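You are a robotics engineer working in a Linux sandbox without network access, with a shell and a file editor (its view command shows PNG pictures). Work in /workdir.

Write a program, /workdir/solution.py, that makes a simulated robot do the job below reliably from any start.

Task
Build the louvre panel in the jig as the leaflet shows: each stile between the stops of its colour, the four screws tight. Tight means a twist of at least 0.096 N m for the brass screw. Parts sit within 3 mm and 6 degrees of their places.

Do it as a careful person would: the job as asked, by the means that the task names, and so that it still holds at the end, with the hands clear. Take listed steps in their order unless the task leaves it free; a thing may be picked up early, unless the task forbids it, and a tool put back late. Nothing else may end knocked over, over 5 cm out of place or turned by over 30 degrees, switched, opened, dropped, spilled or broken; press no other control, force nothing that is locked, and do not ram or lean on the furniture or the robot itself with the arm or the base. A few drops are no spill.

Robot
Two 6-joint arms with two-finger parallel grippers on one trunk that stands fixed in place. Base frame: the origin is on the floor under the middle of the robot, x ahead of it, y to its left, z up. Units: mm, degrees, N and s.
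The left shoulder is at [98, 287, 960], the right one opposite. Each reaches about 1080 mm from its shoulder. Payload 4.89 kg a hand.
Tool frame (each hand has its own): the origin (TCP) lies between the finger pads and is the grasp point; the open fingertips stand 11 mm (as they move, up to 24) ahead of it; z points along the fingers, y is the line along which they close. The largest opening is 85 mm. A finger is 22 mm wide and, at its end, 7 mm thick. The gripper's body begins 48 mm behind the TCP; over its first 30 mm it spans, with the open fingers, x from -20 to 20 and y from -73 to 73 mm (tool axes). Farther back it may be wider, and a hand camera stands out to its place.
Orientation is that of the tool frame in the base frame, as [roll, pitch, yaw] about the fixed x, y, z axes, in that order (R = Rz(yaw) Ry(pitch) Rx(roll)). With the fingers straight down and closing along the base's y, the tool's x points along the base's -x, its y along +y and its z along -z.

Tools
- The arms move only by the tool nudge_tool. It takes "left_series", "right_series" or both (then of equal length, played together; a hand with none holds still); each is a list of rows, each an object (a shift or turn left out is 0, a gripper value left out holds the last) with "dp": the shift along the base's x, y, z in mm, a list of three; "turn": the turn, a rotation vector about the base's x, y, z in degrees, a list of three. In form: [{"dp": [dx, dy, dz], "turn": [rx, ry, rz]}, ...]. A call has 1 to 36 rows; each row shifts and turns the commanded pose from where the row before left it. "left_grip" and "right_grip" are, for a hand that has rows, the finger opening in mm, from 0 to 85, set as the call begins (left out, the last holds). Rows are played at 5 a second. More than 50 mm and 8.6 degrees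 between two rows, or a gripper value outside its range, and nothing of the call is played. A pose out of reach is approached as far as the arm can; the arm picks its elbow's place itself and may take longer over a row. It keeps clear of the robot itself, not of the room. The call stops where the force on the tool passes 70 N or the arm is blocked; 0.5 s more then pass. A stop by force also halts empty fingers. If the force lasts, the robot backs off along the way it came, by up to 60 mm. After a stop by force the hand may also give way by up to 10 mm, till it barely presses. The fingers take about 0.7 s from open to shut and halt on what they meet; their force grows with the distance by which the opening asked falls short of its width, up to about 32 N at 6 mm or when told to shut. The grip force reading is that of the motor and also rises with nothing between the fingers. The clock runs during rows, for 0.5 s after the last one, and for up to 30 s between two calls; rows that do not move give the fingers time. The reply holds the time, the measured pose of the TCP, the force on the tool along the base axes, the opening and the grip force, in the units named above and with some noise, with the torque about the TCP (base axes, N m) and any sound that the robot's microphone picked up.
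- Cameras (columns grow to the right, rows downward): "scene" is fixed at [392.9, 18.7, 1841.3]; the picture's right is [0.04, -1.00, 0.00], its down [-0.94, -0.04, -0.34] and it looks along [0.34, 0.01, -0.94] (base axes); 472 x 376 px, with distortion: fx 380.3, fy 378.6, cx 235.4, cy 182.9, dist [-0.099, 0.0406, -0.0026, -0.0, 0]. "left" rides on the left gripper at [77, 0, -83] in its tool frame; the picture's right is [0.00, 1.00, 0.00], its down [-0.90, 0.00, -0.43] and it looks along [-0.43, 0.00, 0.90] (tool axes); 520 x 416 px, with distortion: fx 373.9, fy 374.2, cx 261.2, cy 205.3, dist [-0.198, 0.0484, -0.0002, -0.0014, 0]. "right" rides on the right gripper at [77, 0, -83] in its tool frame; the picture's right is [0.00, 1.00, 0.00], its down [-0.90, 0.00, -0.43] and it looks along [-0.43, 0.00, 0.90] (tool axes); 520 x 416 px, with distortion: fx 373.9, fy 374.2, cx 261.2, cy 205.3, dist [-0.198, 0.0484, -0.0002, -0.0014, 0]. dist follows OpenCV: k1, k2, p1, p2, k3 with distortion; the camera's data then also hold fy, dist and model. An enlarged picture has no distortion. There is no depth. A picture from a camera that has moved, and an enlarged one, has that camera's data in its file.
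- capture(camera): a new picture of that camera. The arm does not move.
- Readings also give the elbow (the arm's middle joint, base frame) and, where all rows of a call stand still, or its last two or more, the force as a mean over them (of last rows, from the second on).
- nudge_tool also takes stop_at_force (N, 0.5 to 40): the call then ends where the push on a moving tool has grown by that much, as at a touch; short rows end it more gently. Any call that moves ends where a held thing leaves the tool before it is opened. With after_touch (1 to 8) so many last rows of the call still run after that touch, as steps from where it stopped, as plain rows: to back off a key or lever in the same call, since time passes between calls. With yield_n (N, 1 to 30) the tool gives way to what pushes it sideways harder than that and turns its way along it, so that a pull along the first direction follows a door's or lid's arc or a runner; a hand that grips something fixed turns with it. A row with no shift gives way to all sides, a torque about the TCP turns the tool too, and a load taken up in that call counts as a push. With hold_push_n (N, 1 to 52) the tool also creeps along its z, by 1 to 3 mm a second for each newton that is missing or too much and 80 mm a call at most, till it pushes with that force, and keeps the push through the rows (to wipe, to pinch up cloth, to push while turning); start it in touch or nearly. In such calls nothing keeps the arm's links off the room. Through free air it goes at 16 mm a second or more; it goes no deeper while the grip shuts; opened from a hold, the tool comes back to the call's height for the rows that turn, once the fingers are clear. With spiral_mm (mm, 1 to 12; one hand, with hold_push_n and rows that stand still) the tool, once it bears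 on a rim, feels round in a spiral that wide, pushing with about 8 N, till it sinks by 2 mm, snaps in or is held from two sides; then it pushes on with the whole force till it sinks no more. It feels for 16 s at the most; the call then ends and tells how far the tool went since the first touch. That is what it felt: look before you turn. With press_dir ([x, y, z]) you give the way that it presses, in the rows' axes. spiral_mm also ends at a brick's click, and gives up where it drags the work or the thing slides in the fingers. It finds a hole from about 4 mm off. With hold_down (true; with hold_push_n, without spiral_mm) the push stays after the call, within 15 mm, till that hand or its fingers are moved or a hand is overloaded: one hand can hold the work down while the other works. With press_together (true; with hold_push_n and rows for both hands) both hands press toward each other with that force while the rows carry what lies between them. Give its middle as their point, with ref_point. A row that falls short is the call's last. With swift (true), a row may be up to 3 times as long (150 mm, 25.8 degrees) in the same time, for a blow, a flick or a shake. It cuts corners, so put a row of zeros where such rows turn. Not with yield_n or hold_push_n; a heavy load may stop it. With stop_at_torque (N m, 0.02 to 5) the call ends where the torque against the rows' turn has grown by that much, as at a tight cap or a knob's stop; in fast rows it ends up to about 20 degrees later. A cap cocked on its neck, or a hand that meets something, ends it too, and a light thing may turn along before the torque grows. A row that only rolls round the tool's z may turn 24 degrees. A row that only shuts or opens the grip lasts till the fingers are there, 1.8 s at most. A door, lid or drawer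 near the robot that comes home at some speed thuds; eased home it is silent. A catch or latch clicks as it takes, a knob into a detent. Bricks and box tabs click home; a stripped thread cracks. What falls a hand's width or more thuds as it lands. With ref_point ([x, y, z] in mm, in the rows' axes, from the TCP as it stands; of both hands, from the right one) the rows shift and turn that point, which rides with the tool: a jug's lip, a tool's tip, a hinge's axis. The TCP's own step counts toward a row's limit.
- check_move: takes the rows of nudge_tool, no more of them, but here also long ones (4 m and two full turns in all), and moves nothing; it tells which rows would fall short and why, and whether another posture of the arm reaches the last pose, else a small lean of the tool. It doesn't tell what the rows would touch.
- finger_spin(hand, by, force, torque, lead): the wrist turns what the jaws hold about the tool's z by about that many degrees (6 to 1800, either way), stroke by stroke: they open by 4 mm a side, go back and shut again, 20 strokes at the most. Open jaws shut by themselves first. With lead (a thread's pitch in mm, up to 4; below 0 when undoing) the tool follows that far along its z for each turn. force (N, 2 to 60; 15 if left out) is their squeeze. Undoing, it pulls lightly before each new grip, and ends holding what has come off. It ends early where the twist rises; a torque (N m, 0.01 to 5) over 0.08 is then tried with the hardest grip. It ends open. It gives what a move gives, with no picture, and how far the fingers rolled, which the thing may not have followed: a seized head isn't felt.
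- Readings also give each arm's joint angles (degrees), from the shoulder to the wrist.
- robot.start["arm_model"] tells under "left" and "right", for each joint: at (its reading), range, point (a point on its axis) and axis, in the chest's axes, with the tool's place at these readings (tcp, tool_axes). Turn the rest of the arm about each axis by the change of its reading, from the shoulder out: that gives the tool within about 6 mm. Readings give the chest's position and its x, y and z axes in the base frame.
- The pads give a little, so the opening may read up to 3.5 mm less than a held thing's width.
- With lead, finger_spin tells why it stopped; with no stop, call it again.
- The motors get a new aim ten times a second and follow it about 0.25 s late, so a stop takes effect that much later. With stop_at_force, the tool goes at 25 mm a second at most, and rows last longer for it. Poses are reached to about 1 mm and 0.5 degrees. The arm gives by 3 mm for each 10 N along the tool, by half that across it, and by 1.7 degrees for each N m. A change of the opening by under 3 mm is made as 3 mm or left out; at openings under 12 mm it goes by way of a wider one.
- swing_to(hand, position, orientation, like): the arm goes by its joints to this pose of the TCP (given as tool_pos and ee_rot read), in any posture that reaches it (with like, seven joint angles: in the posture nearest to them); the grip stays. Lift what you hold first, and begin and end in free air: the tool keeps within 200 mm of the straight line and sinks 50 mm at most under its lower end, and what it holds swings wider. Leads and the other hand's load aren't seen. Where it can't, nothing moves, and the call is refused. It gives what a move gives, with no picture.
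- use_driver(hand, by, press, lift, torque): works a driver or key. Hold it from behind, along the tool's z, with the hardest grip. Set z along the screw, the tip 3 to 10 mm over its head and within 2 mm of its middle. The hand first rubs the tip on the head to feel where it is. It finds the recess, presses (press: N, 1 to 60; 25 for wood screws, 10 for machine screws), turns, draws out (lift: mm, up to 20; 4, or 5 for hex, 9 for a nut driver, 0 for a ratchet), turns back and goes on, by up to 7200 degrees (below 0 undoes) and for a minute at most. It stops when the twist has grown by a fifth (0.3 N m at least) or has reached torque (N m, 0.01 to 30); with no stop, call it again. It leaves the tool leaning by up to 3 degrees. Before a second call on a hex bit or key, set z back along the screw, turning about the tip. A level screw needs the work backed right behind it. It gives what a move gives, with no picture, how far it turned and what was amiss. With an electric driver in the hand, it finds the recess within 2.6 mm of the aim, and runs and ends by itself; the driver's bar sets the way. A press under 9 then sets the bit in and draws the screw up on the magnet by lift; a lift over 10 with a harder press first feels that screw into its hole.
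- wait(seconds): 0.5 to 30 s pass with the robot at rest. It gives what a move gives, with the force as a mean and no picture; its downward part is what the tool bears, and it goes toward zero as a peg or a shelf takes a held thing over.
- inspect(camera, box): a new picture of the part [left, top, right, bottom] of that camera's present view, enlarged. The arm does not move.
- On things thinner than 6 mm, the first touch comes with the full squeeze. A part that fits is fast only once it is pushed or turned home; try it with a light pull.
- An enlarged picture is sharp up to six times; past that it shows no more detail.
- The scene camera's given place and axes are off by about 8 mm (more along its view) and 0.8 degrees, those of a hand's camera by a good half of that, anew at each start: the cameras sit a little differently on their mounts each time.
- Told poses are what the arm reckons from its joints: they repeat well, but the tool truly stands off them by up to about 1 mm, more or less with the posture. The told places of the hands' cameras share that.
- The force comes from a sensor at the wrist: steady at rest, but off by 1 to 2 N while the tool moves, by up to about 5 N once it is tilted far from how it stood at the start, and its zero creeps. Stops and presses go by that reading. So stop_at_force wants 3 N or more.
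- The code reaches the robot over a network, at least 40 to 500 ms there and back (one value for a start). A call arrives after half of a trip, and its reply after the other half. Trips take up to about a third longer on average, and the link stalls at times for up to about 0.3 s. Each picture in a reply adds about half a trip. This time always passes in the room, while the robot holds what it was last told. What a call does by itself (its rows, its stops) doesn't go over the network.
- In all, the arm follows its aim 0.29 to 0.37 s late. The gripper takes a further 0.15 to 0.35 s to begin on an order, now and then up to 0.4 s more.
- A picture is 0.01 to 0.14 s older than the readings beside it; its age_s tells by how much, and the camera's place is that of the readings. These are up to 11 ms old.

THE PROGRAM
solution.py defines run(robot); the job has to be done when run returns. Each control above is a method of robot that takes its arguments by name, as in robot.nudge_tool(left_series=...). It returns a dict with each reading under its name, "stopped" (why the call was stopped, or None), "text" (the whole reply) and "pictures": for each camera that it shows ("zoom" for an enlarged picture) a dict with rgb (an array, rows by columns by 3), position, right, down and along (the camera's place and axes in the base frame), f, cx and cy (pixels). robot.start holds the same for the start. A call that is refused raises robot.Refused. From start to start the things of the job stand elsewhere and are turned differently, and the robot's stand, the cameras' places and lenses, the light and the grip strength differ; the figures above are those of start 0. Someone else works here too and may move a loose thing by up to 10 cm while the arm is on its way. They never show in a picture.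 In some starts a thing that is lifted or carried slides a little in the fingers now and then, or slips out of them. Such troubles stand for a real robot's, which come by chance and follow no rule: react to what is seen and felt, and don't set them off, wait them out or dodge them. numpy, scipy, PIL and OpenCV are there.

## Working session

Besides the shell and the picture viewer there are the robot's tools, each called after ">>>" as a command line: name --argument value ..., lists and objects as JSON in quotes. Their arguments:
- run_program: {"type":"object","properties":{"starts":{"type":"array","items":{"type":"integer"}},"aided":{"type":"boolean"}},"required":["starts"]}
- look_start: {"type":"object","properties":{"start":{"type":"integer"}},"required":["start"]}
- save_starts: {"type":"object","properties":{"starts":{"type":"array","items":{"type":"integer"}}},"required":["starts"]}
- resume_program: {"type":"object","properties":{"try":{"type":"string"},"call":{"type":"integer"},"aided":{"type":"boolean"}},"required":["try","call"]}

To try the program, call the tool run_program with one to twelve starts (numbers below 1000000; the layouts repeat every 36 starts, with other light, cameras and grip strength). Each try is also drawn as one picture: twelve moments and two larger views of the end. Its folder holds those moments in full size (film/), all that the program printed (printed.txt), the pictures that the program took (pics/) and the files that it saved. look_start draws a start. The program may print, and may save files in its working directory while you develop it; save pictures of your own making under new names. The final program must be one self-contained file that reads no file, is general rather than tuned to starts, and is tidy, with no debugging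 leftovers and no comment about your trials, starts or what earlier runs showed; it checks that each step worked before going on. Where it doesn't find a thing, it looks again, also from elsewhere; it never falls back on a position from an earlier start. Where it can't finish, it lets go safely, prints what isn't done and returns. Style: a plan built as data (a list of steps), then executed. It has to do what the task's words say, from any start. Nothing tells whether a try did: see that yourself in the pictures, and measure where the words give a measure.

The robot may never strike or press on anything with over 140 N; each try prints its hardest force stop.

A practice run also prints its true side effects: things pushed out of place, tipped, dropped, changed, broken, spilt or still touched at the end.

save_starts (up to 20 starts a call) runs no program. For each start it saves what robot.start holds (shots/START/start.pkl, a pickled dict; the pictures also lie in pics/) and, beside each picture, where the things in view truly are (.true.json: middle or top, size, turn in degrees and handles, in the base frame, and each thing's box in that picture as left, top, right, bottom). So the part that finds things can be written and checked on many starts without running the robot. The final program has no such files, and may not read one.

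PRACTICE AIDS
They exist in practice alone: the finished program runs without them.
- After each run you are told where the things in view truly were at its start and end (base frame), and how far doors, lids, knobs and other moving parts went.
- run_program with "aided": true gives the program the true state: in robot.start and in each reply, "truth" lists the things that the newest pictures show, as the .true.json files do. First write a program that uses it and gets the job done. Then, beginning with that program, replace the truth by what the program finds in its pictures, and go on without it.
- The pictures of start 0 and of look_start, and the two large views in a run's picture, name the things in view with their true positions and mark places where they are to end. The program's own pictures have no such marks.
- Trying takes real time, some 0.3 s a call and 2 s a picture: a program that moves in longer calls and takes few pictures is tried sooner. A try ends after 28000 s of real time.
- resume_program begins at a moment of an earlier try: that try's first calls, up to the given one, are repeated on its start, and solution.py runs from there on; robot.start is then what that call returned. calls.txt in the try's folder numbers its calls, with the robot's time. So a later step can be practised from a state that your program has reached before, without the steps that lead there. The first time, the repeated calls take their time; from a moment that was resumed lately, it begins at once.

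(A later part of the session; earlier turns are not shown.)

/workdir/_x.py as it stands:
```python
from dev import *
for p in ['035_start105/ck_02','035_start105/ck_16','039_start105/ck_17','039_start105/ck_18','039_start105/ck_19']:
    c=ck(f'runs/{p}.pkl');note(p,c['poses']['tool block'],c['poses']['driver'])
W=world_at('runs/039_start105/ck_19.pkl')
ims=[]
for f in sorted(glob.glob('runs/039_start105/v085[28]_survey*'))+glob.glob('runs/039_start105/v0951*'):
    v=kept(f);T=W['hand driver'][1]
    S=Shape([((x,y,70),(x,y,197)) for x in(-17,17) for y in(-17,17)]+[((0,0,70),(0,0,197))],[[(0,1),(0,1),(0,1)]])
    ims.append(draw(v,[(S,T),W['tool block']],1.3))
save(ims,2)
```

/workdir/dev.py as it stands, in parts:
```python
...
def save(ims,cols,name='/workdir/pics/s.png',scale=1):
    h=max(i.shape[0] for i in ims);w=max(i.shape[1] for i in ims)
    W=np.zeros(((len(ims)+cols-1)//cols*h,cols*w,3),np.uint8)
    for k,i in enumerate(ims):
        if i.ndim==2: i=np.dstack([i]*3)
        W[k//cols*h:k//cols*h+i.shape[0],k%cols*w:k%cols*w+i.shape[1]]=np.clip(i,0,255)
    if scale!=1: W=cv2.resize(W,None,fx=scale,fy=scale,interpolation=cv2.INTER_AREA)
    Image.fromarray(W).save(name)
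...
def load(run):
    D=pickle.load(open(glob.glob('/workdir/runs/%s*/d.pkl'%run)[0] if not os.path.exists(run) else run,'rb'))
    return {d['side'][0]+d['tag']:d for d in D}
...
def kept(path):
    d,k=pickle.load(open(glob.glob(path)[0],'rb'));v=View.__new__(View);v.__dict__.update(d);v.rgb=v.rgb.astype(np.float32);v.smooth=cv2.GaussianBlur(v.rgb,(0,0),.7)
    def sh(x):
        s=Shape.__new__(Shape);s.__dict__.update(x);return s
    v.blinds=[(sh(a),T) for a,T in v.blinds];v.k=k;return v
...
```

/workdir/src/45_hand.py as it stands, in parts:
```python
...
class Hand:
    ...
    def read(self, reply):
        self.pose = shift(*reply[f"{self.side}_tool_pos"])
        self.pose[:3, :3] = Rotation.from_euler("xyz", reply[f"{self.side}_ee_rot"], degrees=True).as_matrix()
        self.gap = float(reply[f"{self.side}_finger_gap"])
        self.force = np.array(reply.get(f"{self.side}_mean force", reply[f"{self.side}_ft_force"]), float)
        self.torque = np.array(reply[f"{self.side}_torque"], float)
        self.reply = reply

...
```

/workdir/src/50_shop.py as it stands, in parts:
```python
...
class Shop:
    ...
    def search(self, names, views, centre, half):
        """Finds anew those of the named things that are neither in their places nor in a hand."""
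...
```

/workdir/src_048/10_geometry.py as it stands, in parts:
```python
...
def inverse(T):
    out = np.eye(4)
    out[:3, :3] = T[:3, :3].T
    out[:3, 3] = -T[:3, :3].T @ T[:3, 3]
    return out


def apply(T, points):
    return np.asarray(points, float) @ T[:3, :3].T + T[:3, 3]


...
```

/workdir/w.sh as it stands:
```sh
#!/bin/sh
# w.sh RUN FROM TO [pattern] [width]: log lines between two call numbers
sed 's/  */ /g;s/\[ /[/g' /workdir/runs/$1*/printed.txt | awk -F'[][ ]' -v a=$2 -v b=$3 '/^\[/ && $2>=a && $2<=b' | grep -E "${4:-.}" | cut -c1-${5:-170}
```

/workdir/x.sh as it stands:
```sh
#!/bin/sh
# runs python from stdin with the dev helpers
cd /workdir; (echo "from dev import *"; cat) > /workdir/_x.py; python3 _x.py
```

View /workdir/pics/s.png

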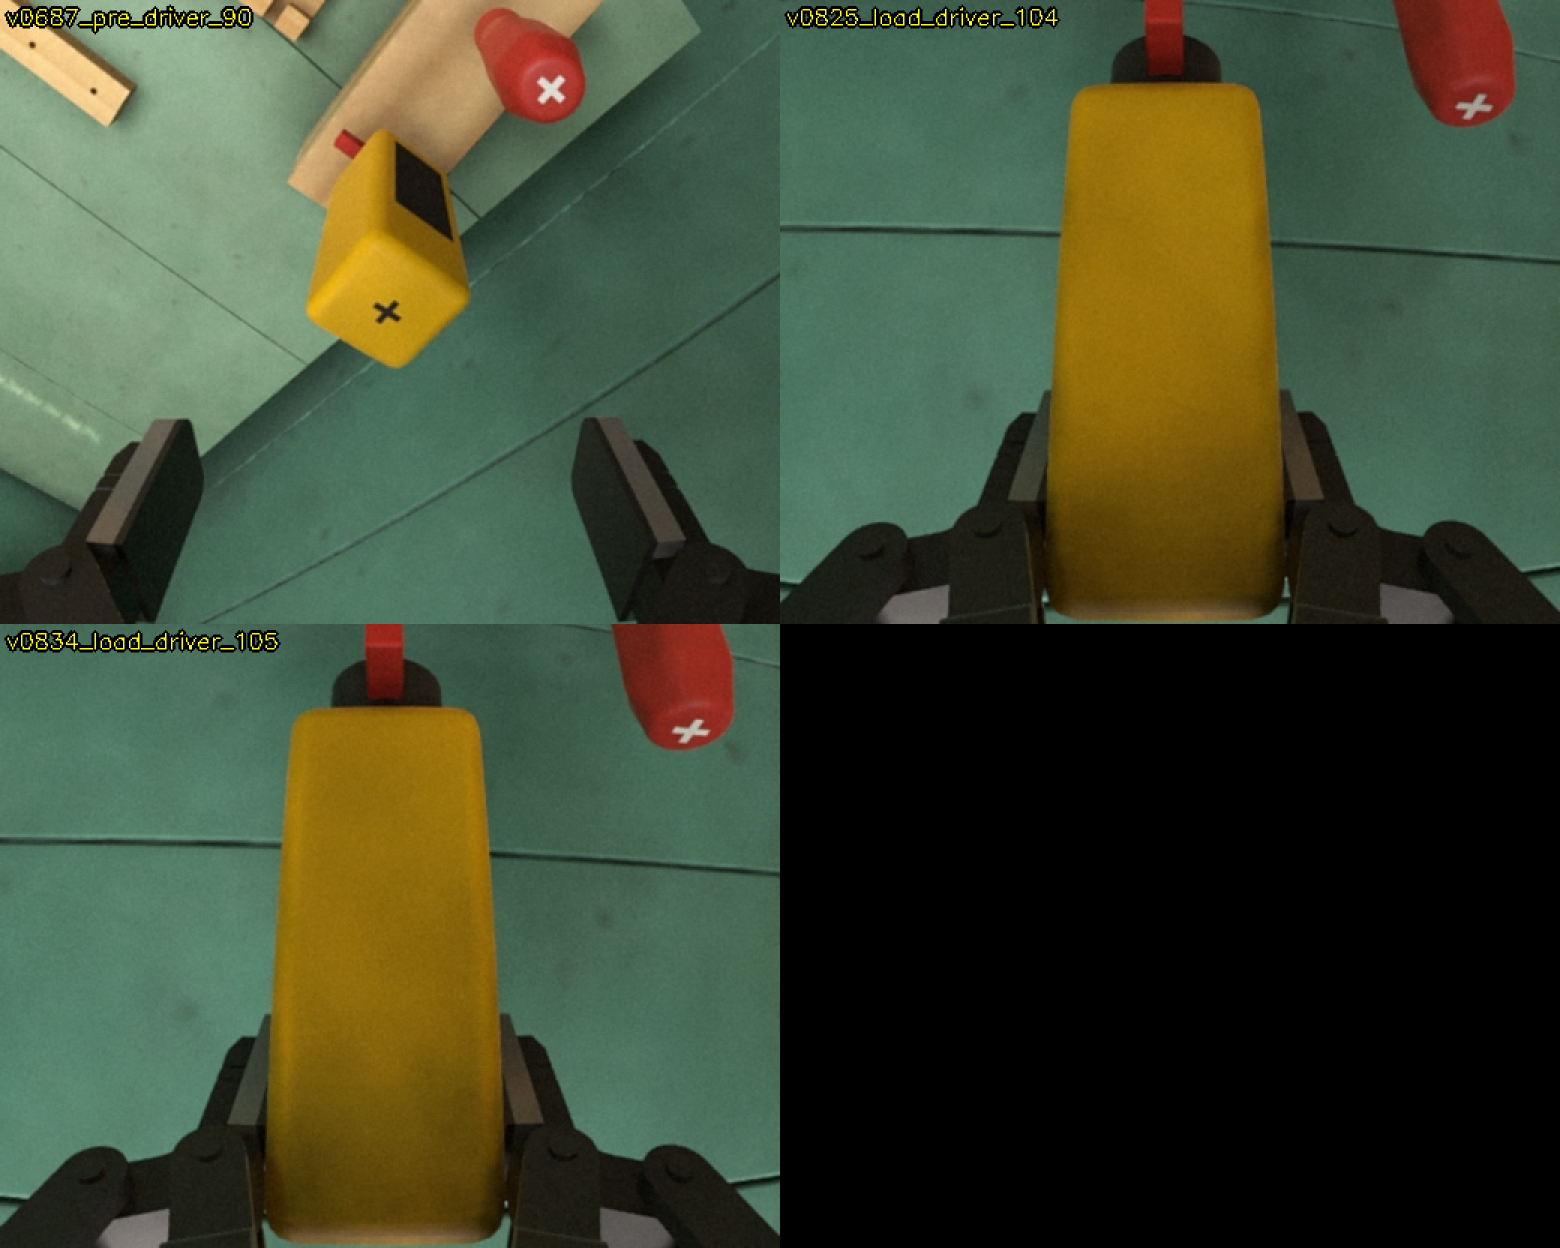

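View /workdir/runs/053_start155/film.png

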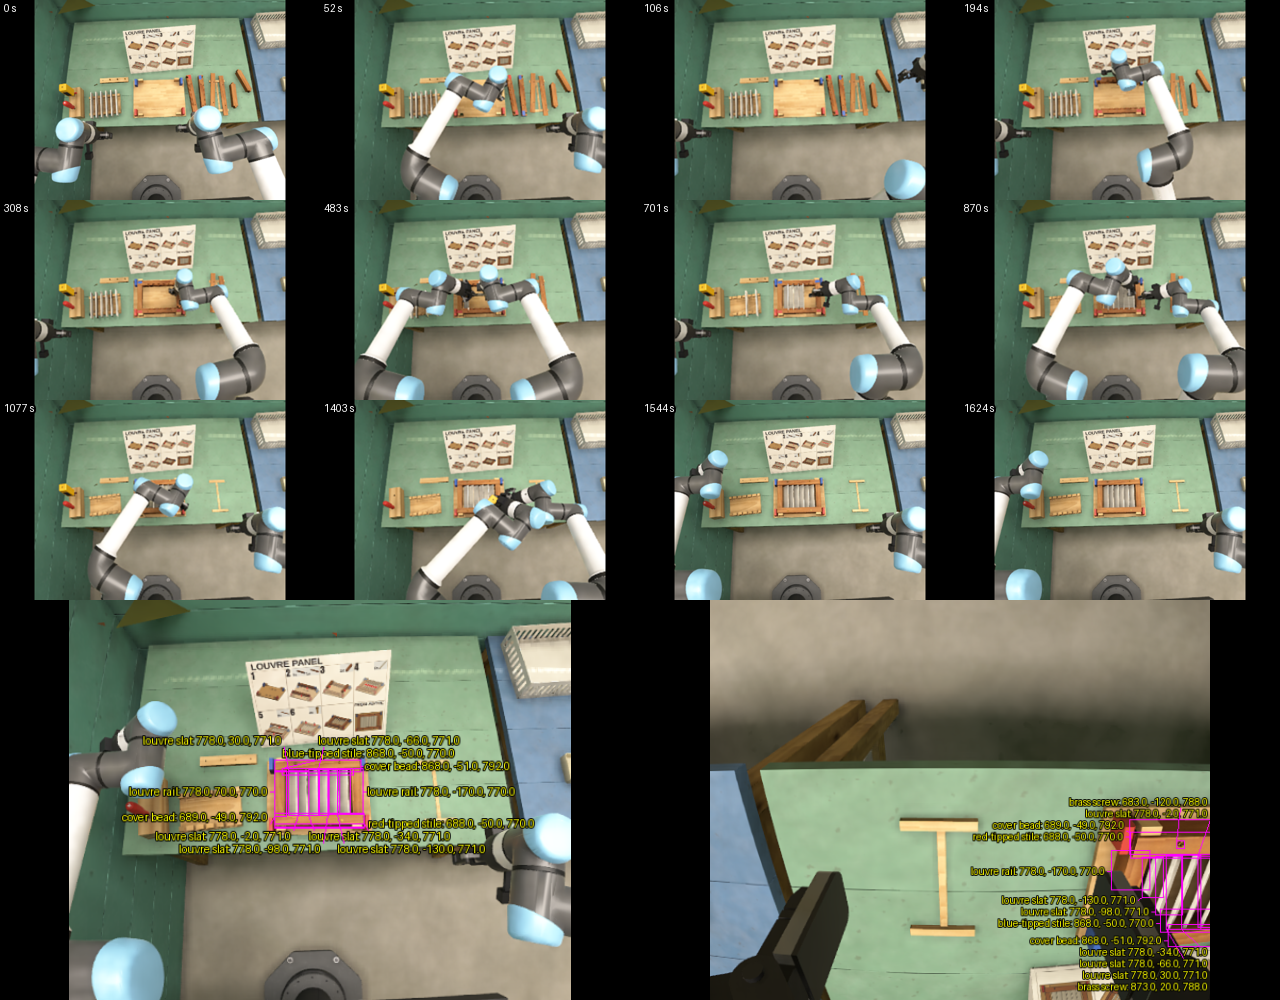

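```bash
cd /workdir && ls runs/053_start155/pics | grep png | tail -18 | tr '\n' ' '; ./w.sh 053_start155 680 900 'load|sight|refit|BACK' 200; ./x.sh <<E
fs=sorted(glob.glob('runs/053_start155/pics/*left.png'))[-8:]
save([np.array(Image.open(f).convert('RGB')) for f in fs[0:2]],2,scale=1.5)
E
```

```text
864_right.png 867_right.png 888_left.png 892_scene.png 897_left.png 903_scene.png 908_left.png 911_left.png 917_scene.png 922_left.png 925_left.png 929_scene.png 934_left.png 937_left.png 942_scene.png 947_left.png 950_left.png 956_scene.png [687 1207] refit driver 0.92 0.69 <[792. 476.2 966.4] r[0.3 0. 6.5]> [0.23 0.04 0.03 -0.1 0.12 0.13]
[687 1207] refit tool block 0.93 0.83 <[750.7 472.1 740. ] r[0. 0. 6.5]> [0.54 -0.9 0. 0. 0. 0.07]
[691 1214] refit driver 0.96 0.85 <[791.7 476.4 966.6] r[0.2 -0.2 6.5]> [-0.36 0.22 0.21 -0.01 -0.2 -0.04]
[700 1233] load 42.00 0.96 0.86 [-0.23 0.81 -1.52 -1. -0.05 0.03]
[709 1246] sight 0.68 [-0.79 -2.96 -219.51] [0.29 0.34 0.49 0.54 0.45 0. ] 0.80 [0.16 0.63 0.12]
[735 1300] load 42.00 0.85 0.74 [0.17 -2.51 1.23 2.8 0.34 0.05]
[744 1314] sight 0.69 [-1.43 4.84 -220.94] [0.26 0.3 0.51 0.57 0.42 0. ] 0.85 [-0.16 -0.1 -0.09]
[767 1370] load 42.00 1.00 1.00 [-1.01 -1.46 -0.95 1.85 -1.2 0.17]
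[776 1395] sight 0.73 [0.49 -1.76 -219.27] [0.22 0.23 0.45 0.37 0.35 0. ] 0.87 [-0.38 -0.69 0.32]
[796 1435] load 42.00 0.94 0.83 [-0.37 -0.64 -0.5 0.75 -0.34 0.01]
[805 1457] sight 0.91 [0.79 -3.64 -219.49] [0.27 0.28 0.51 0.45 0.43 0. ] 0.95 [0.12 -0.24 0.03]
[825 1497] load 42.00 1.00 1.00 [-0.47 2.52 1.43 -2.71 -0.35 0.03]
[827 1503] BACK [2.1 0.2 -3.5] [0.12 0.15 0.25] [0.56 -3.5 -220. ] [-0.34 0.65 64.13 -0.33 0.02 0.12]
[834 1509] load 42.00 1.00 1.00 [0.01 0.89 0.06 -0.72 0.04 0.04]
[838 1516] BACK [2.9 0. -3.4] [0.1 0.2 0.34] [0.56 -3.5 -220. ] [0.54 -0.11 64.1 -0.05 0.09 0.28]
[845 1527] refit tool block 0.95 0.91 <[750.3 473. 740. ] r[0. -0. 6.4]> [-0.42 0.88 0. 0. -0. -0.09]
[848 1535] load 42.00 1.00 1.00 [0.12 -2.09 -0.34 1.65 0.11 -0.01]
[852 1543] BACK [2.3 -1.2 -3.9] [-0.09 0.19 0.28] [0.56 -3.5 -220. ] [-0.64 -1.83 58.29 -0.32 0.35 -0.07]
[859 1556] refit tool block 0.94 0.91 <[750.1 473.1 740. ] r[0. -0. 6.5]> [-0.18 0.14 0. 0. 0. 0.01]
[862 1564] load 42.00 1.00 1.00 [-0.13 0.64 0.16 -0.59 -0.07 0.07]
[864 1569] BACK [2.2 0.2 -3. ] [0.03 0.13 0.27] [0.56 -3.5 -220. ] [0.56 -0.22 64.15 -0.2 0.14 -0.11]
[871 1580] refit tool block 0.96 0.93 <[750.2 473.3 740. ] r[0. -0. 6.5]> [0.08 0.21 0. 0. -0. 0.03]
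[874 1588] load 42.00 1.00 1.00 [0.01 -0.02 -0.05 0.03 0.03 0.06]
[877 1595] BACK [1.7 -1.6 -4.4] [-0.22 0.13 0.24] [0.56 -3.5 -220. ] [-0.2 -1. 53.4 -0.25 0.03 -0.1 ]
[884 1606] refit tool block 0.94 0.91 <[750.4 473.5 740. ] r[0. -0. 6.6]> [0.25 0.19 0. 0. 0. 0.14]
[887 1616] load 42.00 1.00 1.00 [-0.08 0.22 -0.04 -0.14 -0.05 -0.01]
[891 1623] BACK [2. -0.4 -3.1] [0.14 0.1 0.24] [0.56 -3.5 -220. ] [0.24 -0.21 64.06 0.08 0.23 0.6 ]
```

View /workdir/pics/s.png

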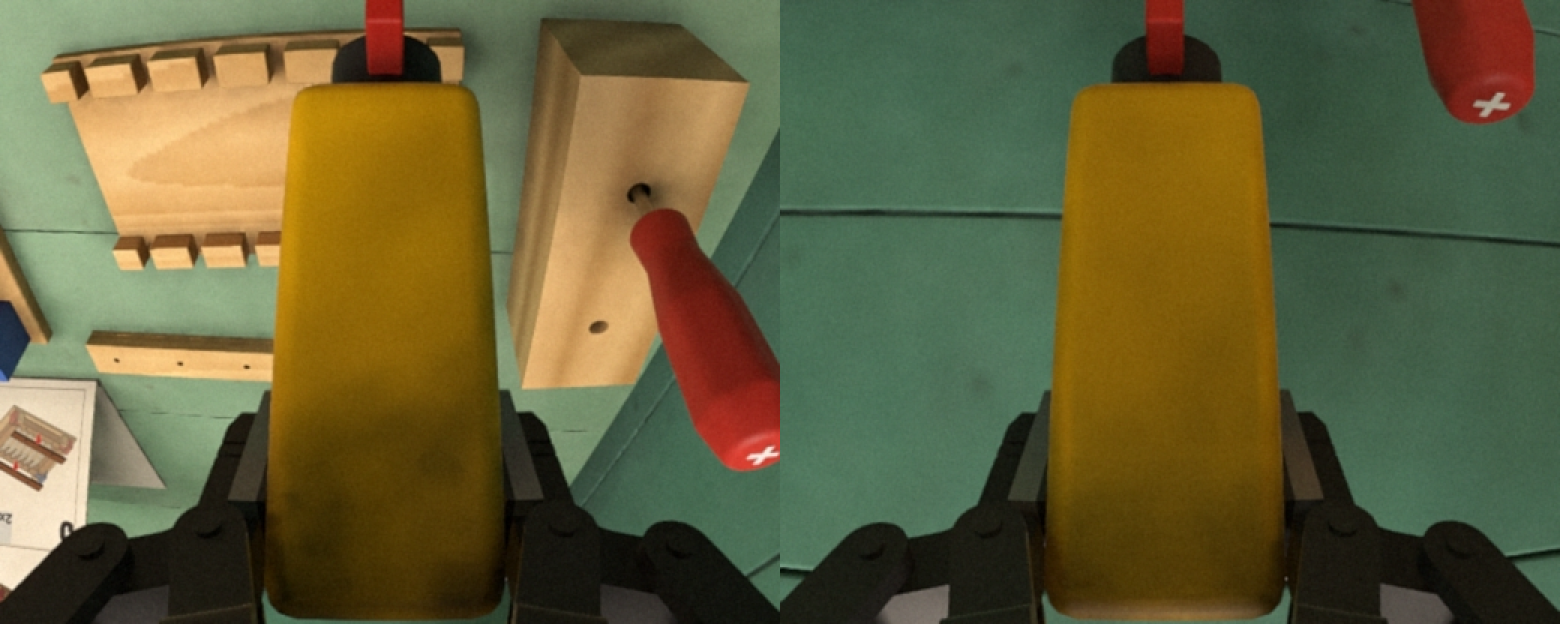

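```bash
cd /workdir && f(){ grep -E "^\[($2)\]" runs/$1/replies.txt | sed 's/right_[a-z_ ]*: [^;]*;//g;s/left_joint[^;]*;//;s/left_elbow[^;]*;//;s/chest[^;]*;//g;s/left joints[^;]*;//;s/left_//g;s/  */ /g;s/clock[^;]*;//;s/finger_gap[^;]*; gripper_force[^;]*;//' | cut -c1-215; echo; }; f 053_start146 '865|866|867|877|878|879'; f 053_start148 '786|787|788';  f 053_start157 '880|881|882|890|891|892'; f 053_start155 '875|876|877'
./x.sh <<E
import re
for d in sorted(glob.glob('runs/053_*')):
    fs=sorted(glob.glob(d+'/v*_sight_*'))
    if not fs: continue
    log=open(d+'/printed.txt').read(); out=[]
    loads=sorted(glob.glob(d+'/v*_load_driver*'))
    for f in fs[::2]:
        n=int(os.path.basename(f)[1:5]); k=pickle.load(open(f,'rb'))[1]
        m=re.search(r'\[%d \d+\] sight \S+ \[([^\]]*)\].*\[([^\]]*)\]'%n,log)
        tip=apply(k['T'],np.array(m.group(1).split(),float))-np.array(m.group(2).split(),float)
        lf=[l for l in loads if int(os.path.basename(l)[1:5])<n][-1]
        v=kept(lf); L=inverse(v.tool)@pickle.load(open(lf,'rb'))[1]['T']
        tool=k['T']@inverse(L)
        out.append(apply(inverse(tool),tip).round(1))
    print(d[-3:],*out)
E
```

```text
[865] {'series': 3} |  tool_pos: [906.0, 484.6, 1016.9] ; ee_rot: [180.0, 46.3, -167.2] ; ft_force: [0.8, -1.2, -2.8] ; torque: [0.11, 0.09, 0.14] ;  chest axes: [[1.0, 0.0, -0.0001], [0.0, 1.0, -0.0001], [0.0001, 0
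[866] {'series': 20, 'stop_at_force': 5.0} |  tool_pos: [905.7, 484.1, 997.0] ; ee_rot: [180.0, 46.4, -167.2] ; ft_force: [1.9, -1.8, -3.4] ; torque: [0.29, -0.12, 0.25] ;  chest axes: [[1.0, 0.0, -0.0001], [0.0, 1.
[867] {'series': 28, 'stop_at_force': 5.0} |  tool_pos: [905.9, 484.2, 996.5] ; ee_rot: [180.0, 46.4, -167.2] ; ft_force: [0.9, -1.5, -2.2] ; torque: [0.12, 0.13, 0.16] ;  stopped in row 4 (left hand): the force on 
[877] {'series': 1} |  tool_pos: [903.8, 484.1, 1016.9] ; ee_rot: [-180.0, 46.3, -167.2] ; ft_force: [1.3, -1.5, -1.6] ; torque: [0.11, 0.27, 0.16] ;  chest axes: [[1.0, 0.0, -0.0001], [0.0, 1.0, -0.0001], [0.0001, 
[878] {'series': 20, 'stop_at_force': 5.0} |  tool_pos: [904.4, 484.2, 997.1] ; ee_rot: [179.7, 46.6, -167.4] ; ft_force: [2.1, -2.1, -1.3] ; torque: [0.18, -0.18, 0.21] ;  chest axes: [[1.0, 0.0, -0.0001], [0.0, 1.
[879] {'series': 28, 'stop_at_force': 5.0} |  tool_pos: [904.3, 484.3, 943.1] ; ee_rot: [179.7, 46.3, -167.4] ; ft_force: [2.1, -2.0, -0.7] ; torque: [0.08, 0.0, 0.17] ;  stopped in row 28 (left hand): the force on 

[786] {'series': 1} |  tool_pos: [874.3, 458.0, 1016.1] ; ee_rot: [-179.9, 48.3, -157.3] ; ft_force: [0.6, 0.9, -2.1] ; torque: [-0.13, 0.14, -0.07] ;  chest axes: [[1.0, 0.0, -0.0001], [0.0, 1.0, 0.0], [0.0001, 0.0
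[787] {'series': 20, 'stop_at_force': 5.0} |  tool_pos: [874.5, 457.9, 996.3] ; ee_rot: [179.6, 48.2, -157.7] ; ft_force: [1.2, 1.2, -2.3] ; torque: [-0.16, 0.2, -0.07] ;  chest axes: [[1.0, 0.0, -0.0001], [0.0, 1.0
[788] {'series': 28, 'stop_at_force': 5.0} |  tool_pos: [874.5, 457.9, 996.3] ; ee_rot: [179.5, 48.3, -157.7] ; ft_force: [0.7, 0.6, -2.1] ; torque: [-0.09, 0.15, -0.03] ;  stopped in row 3 (left hand): the force on

[880] {'series': 1} |  tool_pos: [797.1, 469.2, 1016.9] ; ee_rot: [179.5, 47.5, -115.3] ; ft_force: [1.0, -0.3, -1.4] ; torque: [-0.1, 0.13, 0.11] ;  chest axes: [[1.0, 0.0, -0.0001], [0.0, 1.0, 0.0], [0.0001, 0.0, 
[881] {'series': 20, 'stop_at_force': 5.0} |  tool_pos: [797.0, 469.2, 997.0] ; ee_rot: [179.5, 47.6, -115.3] ; ft_force: [0.8, 0.4, -1.1] ; torque: [-0.06, 0.05, 0.03] ;  chest axes: [[1.0, 0.0, -0.0001], [0.0, 1.0
[882] {'series': 28, 'stop_at_force': 5.0} |  tool_pos: [797.1, 469.6, 996.9] ; ee_rot: [179.5, 47.6, -115.4] ; ft_force: [1.1, 0.2, -1.6] ; torque: [-0.01, 0.07, 0.07] ;  stopped in row 3 (left hand): the force on 
[890] {'series': 3} |  tool_pos: [794.1, 469.5, 1017.1] ; ee_rot: [179.5, 47.5, -115.4] ; ft_force: [0.8, -0.3, -1.5] ; torque: [-0.08, 0.11, 0.07] ;  chest axes: [[1.0, 0.0, -0.0001], [0.0, 1.0, 0.0], [0.0001, 0.0,
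[891] {'series': 20, 'stop_at_force': 5.0} |  tool_pos: [794.6, 469.6, 997.5] ; ee_rot: [-179.9, 47.9, -114.9] ; ft_force: [2.1, 0.2, -1.3] ; torque: [0.03, -0.06, 0.11] ;  chest axes: [[1.0, 0.0, -0.0001], [0.0, 1.
[892] {'series': 28, 'stop_at_force': 5.0} |  tool_pos: [794.7, 469.6, 954.3] ; ee_rot: [-180.0, 47.8, -115.0] ; ft_force: [2.5, -0.3, -1.8] ; torque: [-0.04, 0.01, 0.14] ;  stopped in row 24 (left hand): the force 

[875] {'series': 3} |  tool_pos: [792.6, 478.5, 1017.4] ; ee_rot: [-179.9, 47.4, -84.1] ; ft_force: [1.8, -0.7, -4.1] ; torque: [0.19, 0.13, 0.23] ;  chest axes: [[1.0, 0.0, -0.0001], [0.0, 1.0, 0.0], [0.0001, 0.0, 
[876] {'series': 20, 'stop_at_force': 5.0} |  tool_pos: [793.0, 478.7, 997.3] ; ee_rot: [-179.8, 46.9, -84.1] ; ft_force: [1.7, -2.3, -2.9] ; torque: [-0.29, 0.12, 0.23] ;  chest axes: [[1.0, 0.0, 0.0], [0.0, 1.0, 0
[877] {'series': 28, 'stop_at_force': 5.0} |  tool_pos: [792.1, 477.7, 996.7] ; ee_rot: [-179.9, 47.1, -84.1] ; ft_force: [1.7, -1.6, -4.4] ; torque: [-0.22, 0.13, 0.24] ;  stopped in row 3 (left hand): the force on

146 [142.1   0.8 136.3] [141.4   0.2 135.5] [142.1   0.2 134.8] [142.6  -1.  135. ]
148 [142.4   1.2 135.7] [143.5   0.7 134.2] [144.    0.2 133.4] [145.7   0.9 133. ]
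149 [140.9  -0.8 137.6] [143.8  -0.8 135.6] [142.7  -1.2 135.5] [143.7  -0.7 133.9]
151 [130.1  -0.2 146. ] [131.7   1.1 144.8] [131.9   1.  144.7]
152 [140.2  -1.5 138.2] [142.4  -0.7 137.8] [140.6  -0.5 136. ] [141.7   0.4 136.6]
153 [141.   -0.1 137.1] [142.   -1.  137.1] [141.8   0.3 136.2]
154 [141.9  -1.3 135.4] [142.8  -0.3 135.3] [143.3  -3.4 133.3] [144.1  -0.5 133.4]
155 [142.7  -0.1 136.9] [143.5   0.4 136. ] [142.6  -0.6 136.3] [143.   -0.4 136.5]
157 [142.3   0.  135. ] [142.9  -0.8 136.4] [143.5  -0.6 134.7] [141.3  -0.3 136.4]
158 [140.8  -0.1 136.7] [141.9  -0.5 135.9] [140.9   0.2 136.2] [141.1   0.4 136.9]
159 [141.   -0.  137.8] [142.5   0.4 136.2] [143.    0.1 135.1] [143.8  -0.3 133.1]
```

```bash
cd /workdir; sed -n '/^class Fit/,/^def fit_jig/p' src/30_vision.py | head -90; sed -n 1,97p src/55_woodwork.py
```

```text
class Fit:
    """A shape's pose as fitted to views, starting from a guess.

    slack says how far off the guess may be along and about the shape's own axes. support is the share
    of its edges that were found, for the loose direction that has least; score is the edges found less those
    missed; spread is the remaining doubt."""

    def __init__(self, shape, guess, views, slack, others=()):
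        self.pose, self.share, self.support, self.score = guess, 0.0, 0.0, -np.inf
        slack = np.maximum(np.asarray(slack, float), 1e-3)
        self.spread = slack
        lever = np.abs([shape.low, shape.high]).max()
        play = np.linalg.norm(slack[:3]) + np.radians(slack[3:].max()) * lever
        taken = np.zeros(6)
        for stage, widths in enumerate([(2.5, 2.0, 1.5), (1.5, 1.2, 1.0), (1.0, 1.0)]):
            traces = []
            for view in views:
                scale = view.focal[0] / np.linalg.norm(self.pose[:3, 3] - view.pose[:3, 3])
                reach = np.ceil(np.clip(play * scale, 4, 60)) if stage == 0 else 4
                traces.append(Trace(view, shape, self.pose, others, reach))
            traces = [t for t in traces if len(t.points)]
            if sum(len(t.points) for t in traces) < 6:
                return
            jacobians = [slopes(lambda d, t=t: t.predict(nudged(self.pose, d)), 6) for t in traces]
            J = np.vstack(jacobians)
            d = best_on_grid(traces, jacobians, slack) if stage == 0 else np.zeros(6)
            for width in widths:
                matches = [t.match(j @ d, width) for t, j in zip(traces, jacobians)]
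                found, strength = (np.concatenate(part) for part in zip(*matches))
                for _ in range(3):
                    weights = strength / (1 + ((found - J @ d) / (0.6 * width)) ** 2) ** 2
                    normal = J.T @ (J * weights[:, None]) + np.diag(slack ** -2)
                    d = np.linalg.solve(normal, J.T @ (weights * found) - taken / slack ** 2)
            self.pose, taken = nudged(self.pose, d), taken + d
        worth = np.concatenate([t.worth for t in traces])
        hits = strength * (np.abs(found - J @ d) < 1.2)
        telling = J ** 2 * slack ** 2
        loose = worth @ telling > 4.0
        self.share, self.score = hits.sum() / worth.sum(), 2 * hits.sum() - worth.sum()
        self.support = min([self.share, *((hits @ telling)[loose] / (worth @ telling)[loose])])
        self.spread = np.sqrt(np.diag(np.linalg.inv(normal)))


def calibrate(views, jig):
    """A camera's mount and the jig's pose, from views of the jig and of the fingers in front of it."""
    slack = np.array([6, 6, 12, 0.8, 0.8, 0.8, 20, 20, 0.1, 0.03, 0.03, 3])
    corners = list(itertools.product((-100, 100), (-140, 140), (20,)))
    seen = [inverse(v.pose) @ Fit(JIG, jig, [v], (14, 14, 4, 0.7, 0.7, 1.0)).pose for v in views]

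    def misfit(x):
        gaps = [apply(nudged(v.told, x[:6]) @ T, corners) - apply(nudged(jig, x[6:]), corners)
                for v, T in zip(views, seen)]
        return np.r_[np.ravel(gaps), x / slack]

    x = least_squares(misfit, np.zeros(12), loss="soft_l1").x
    for width in (3.0, 2.0, 1.2, 1.2):
        rows = []
        for view in views:
            view.pose, T = nudged(view.told, x[:6]), nudged(jig, x[6:])
            for shape, pose, share in ((JIG, T, 1.0), (*view.blinds[0], 0.0)):
                trace = Trace(view, shape, pose, (), 7)
                J = slopes(lambda d: trace.predict(nudged(pose, d[6:] * share), nudged(view.pose, d[:6])), 12)
                rows.append((J, *trace.match(np.zeros(len(J)), width)))
        J, found, strength = (np.concatenate(part) for part in zip(*rows))
        d = np.zeros(12)
        for _ in range(4):
            weights = 4 * strength / (1 + ((found - J @ d) / (0.6 * width)) ** 2) ** 2
            d = np.linalg.solve(J.T @ (J * weights[:, None]) + np.diag(slack ** -2), J.T @ (weights * found) - x / slack ** 2)
        x = x + d
    T = nudged(jig, x[6:])
    quality = np.mean((np.abs(found - J @ d) < 1) & (strength > 0))
    return nudged(np.eye(4), x[:6]), flat(*T[:2, 3], PLATE, yaw_of(T)), quality


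# ---------------------------------------------------------------- picking up and setting down

def grasp_pose(width, low, offset, tilt, flip):
    """The tool's pose in a part's frame: across its y, leaning along it, the pads' lowest corner at height low."""
    lean = np.radians(tilt)
    anchor = shift(offset, 0, low + 8 * np.cos(lean) + 11 * abs(np.sin(lean)))
    return anchor @ turn(z=flip) @ turn(y=-tilt) @ FINGERS_DOWN @ shift(z=8 - fingertip(width))


def bar_grasps(shape, T, depths, offsets, tilts, lean=0):
    """(cost, width, grasp) options across a bar that lies at this pose; the first depths and offsets are liked best."""
    R = upright(T)
    _, width, height = np.abs(shape.size @ R[:3, :3]).round()
    depths = [height - 0.9, height - 3] if height < 12 else depths
    return [(abs(tilt - lean) / 8 + abs(abs(offset) - abs(offsets[0])) / 12 + 2.5 * rank, width,
             R @ turn(z=flip) @ grasp_pose(width, height / 2 - depth, offset, tilt, 0))
            for rank, depth in enumerate(depths) for flip in (0, 180) for tilt in tilts for offset in offsets]


def choose_grasp(hand, name, options, seats, rise=60.0, T=None, limit=NO_WAY):
    """Of (cost, width, grasp) options, the best one where the part is, or at T, and at some seat: (width, opening, grasp)."""
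    best, T = (limit, None), hand.world.poses[name] if T is None else T
    skip = (name, "bench") if kind_of(name).shape is SCREW else (name,)
    for width in sorted({option[1] for option in options}):
        costs, _, grasps = (np.array(part) for part in zip(*[option for option in options if option[1] == width]))
        if len(seats):
            costs = costs + np.min([hand.price(seat @ grasps, width + 4, skip, rise) for seat in seats], 0)
        costs = costs + hand.world.qualms(T @ grasps)
        for spare, extra in ((10, 0.0), (5, 1.5)):
            total = costs + extra + hand.price(T @ grasps, width + spare, skip, rise)
            if total.min() < best[0]:
                best = total.min(), (width, width + spare, grasps[total.argmin()])
    note("grasp", name, best[0], *(best[1] or ()))  # dev
    return best[1]


def way_out(tool):
    """The steepest way up between the pads of a tool at this pose."""
    across = tool[:3, 1]
    return unit((0, 0, 1.001) - across * across[2])


def between_pads(measured, grasp):
    """A load's pose in the tool frame: as measured, but square and midway between the pads."""
    (x, _, z), (_, pitch, _) = difference(inverse(grasp), measured)
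    return moved(inverse(grasp), (x, 0, z), (0, pitch, 0))


def take(hand, name, choice, slack, rise=60.0, touch=False):
    """Grips a thing as chosen, after a last look from above, and lifts it.

    With touch, the thing is small: the fingers feel for the bench first, and it may turn between them."""
    if choice is None:
        raise Trouble(f"there is no way to grip the {name}")
    world, (width, opening, grasp) = hand.world, choice
    up = way_out(world.poses[name] @ grasp)
    world.snags.append(world.poses[name] @ grasp)
    hand.travel(moved(world.poses[name] @ grasp, rise * up), opening)
    view = hand.look()
    keep("hover " + name, view, T=world.poses[name])  # dev
    if not world.refit(name, [view], slack):
        raise Trouble(f"the {name} does not show where it was")
    goal = world.poses[name] @ grasp
    hand.settle(moved(goal, np.round(rise * up)))
    if not hand.slide((4 * touch - rise) * up, 6.0) and touch:
        hand.slide((0, 0, -7), 3.0, 1.0)
    if distance(hand.pose, goal)[0] < 3.2:
        hand.grip(0)
    note("gripped", hand.gap, hand.force, np.r_[difference(goal, hand.pose)])  # dev
    if not (3.0 if touch else width - 3.5) < hand.gap < width + 3.5:
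        hand.grip(max(opening, hand.gap + 5))
        hand.line(moved(hand.aim, rise * up), 15)
        raise Trouble(f"the fingers did not close on the {name}")
    hand.held, hand.load = name, (world.shapes[name], between_pads(inverse(hand.pose) @ world.poses[name], grasp))
    world.drop(name)
    world.lost.pop(name, None)
    world.snags.pop()
    if hand.line(above(hand.aim, 15), 5) or hand.line(above(hand.aim, rise - 15), 15):
        raise Trouble(f"the {name} did not come up")


def fit_slid(hand, tool, views, slack):
    """The fit of a hand's load, with its tool at this pose. If need be, it is sought further down between the pads."""
    shape, held = hand.load
    best = Fit(shape, tool @ held, views, slack)
    if min(best.share, best.support) < 0.7:
        pinch, enough = tool @ shift(z=fingertip(hand.gap) - 5), best.share + best.support + 0.25
        for sag, swing in itertools.product(np.arange(5) * slack[2], (0, -8, 8, -16, 16)):
            T = moved(pinch, -sag * way_out(tool), swing * tool[:3, 1]) @ inverse(pinch) @ tool @ held
            fit = Fit(shape, T, views, slack)
            if fit.share + fit.support > enough:
                best, enough = fit, fit.share + fit.support + 0.05
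    return best
```

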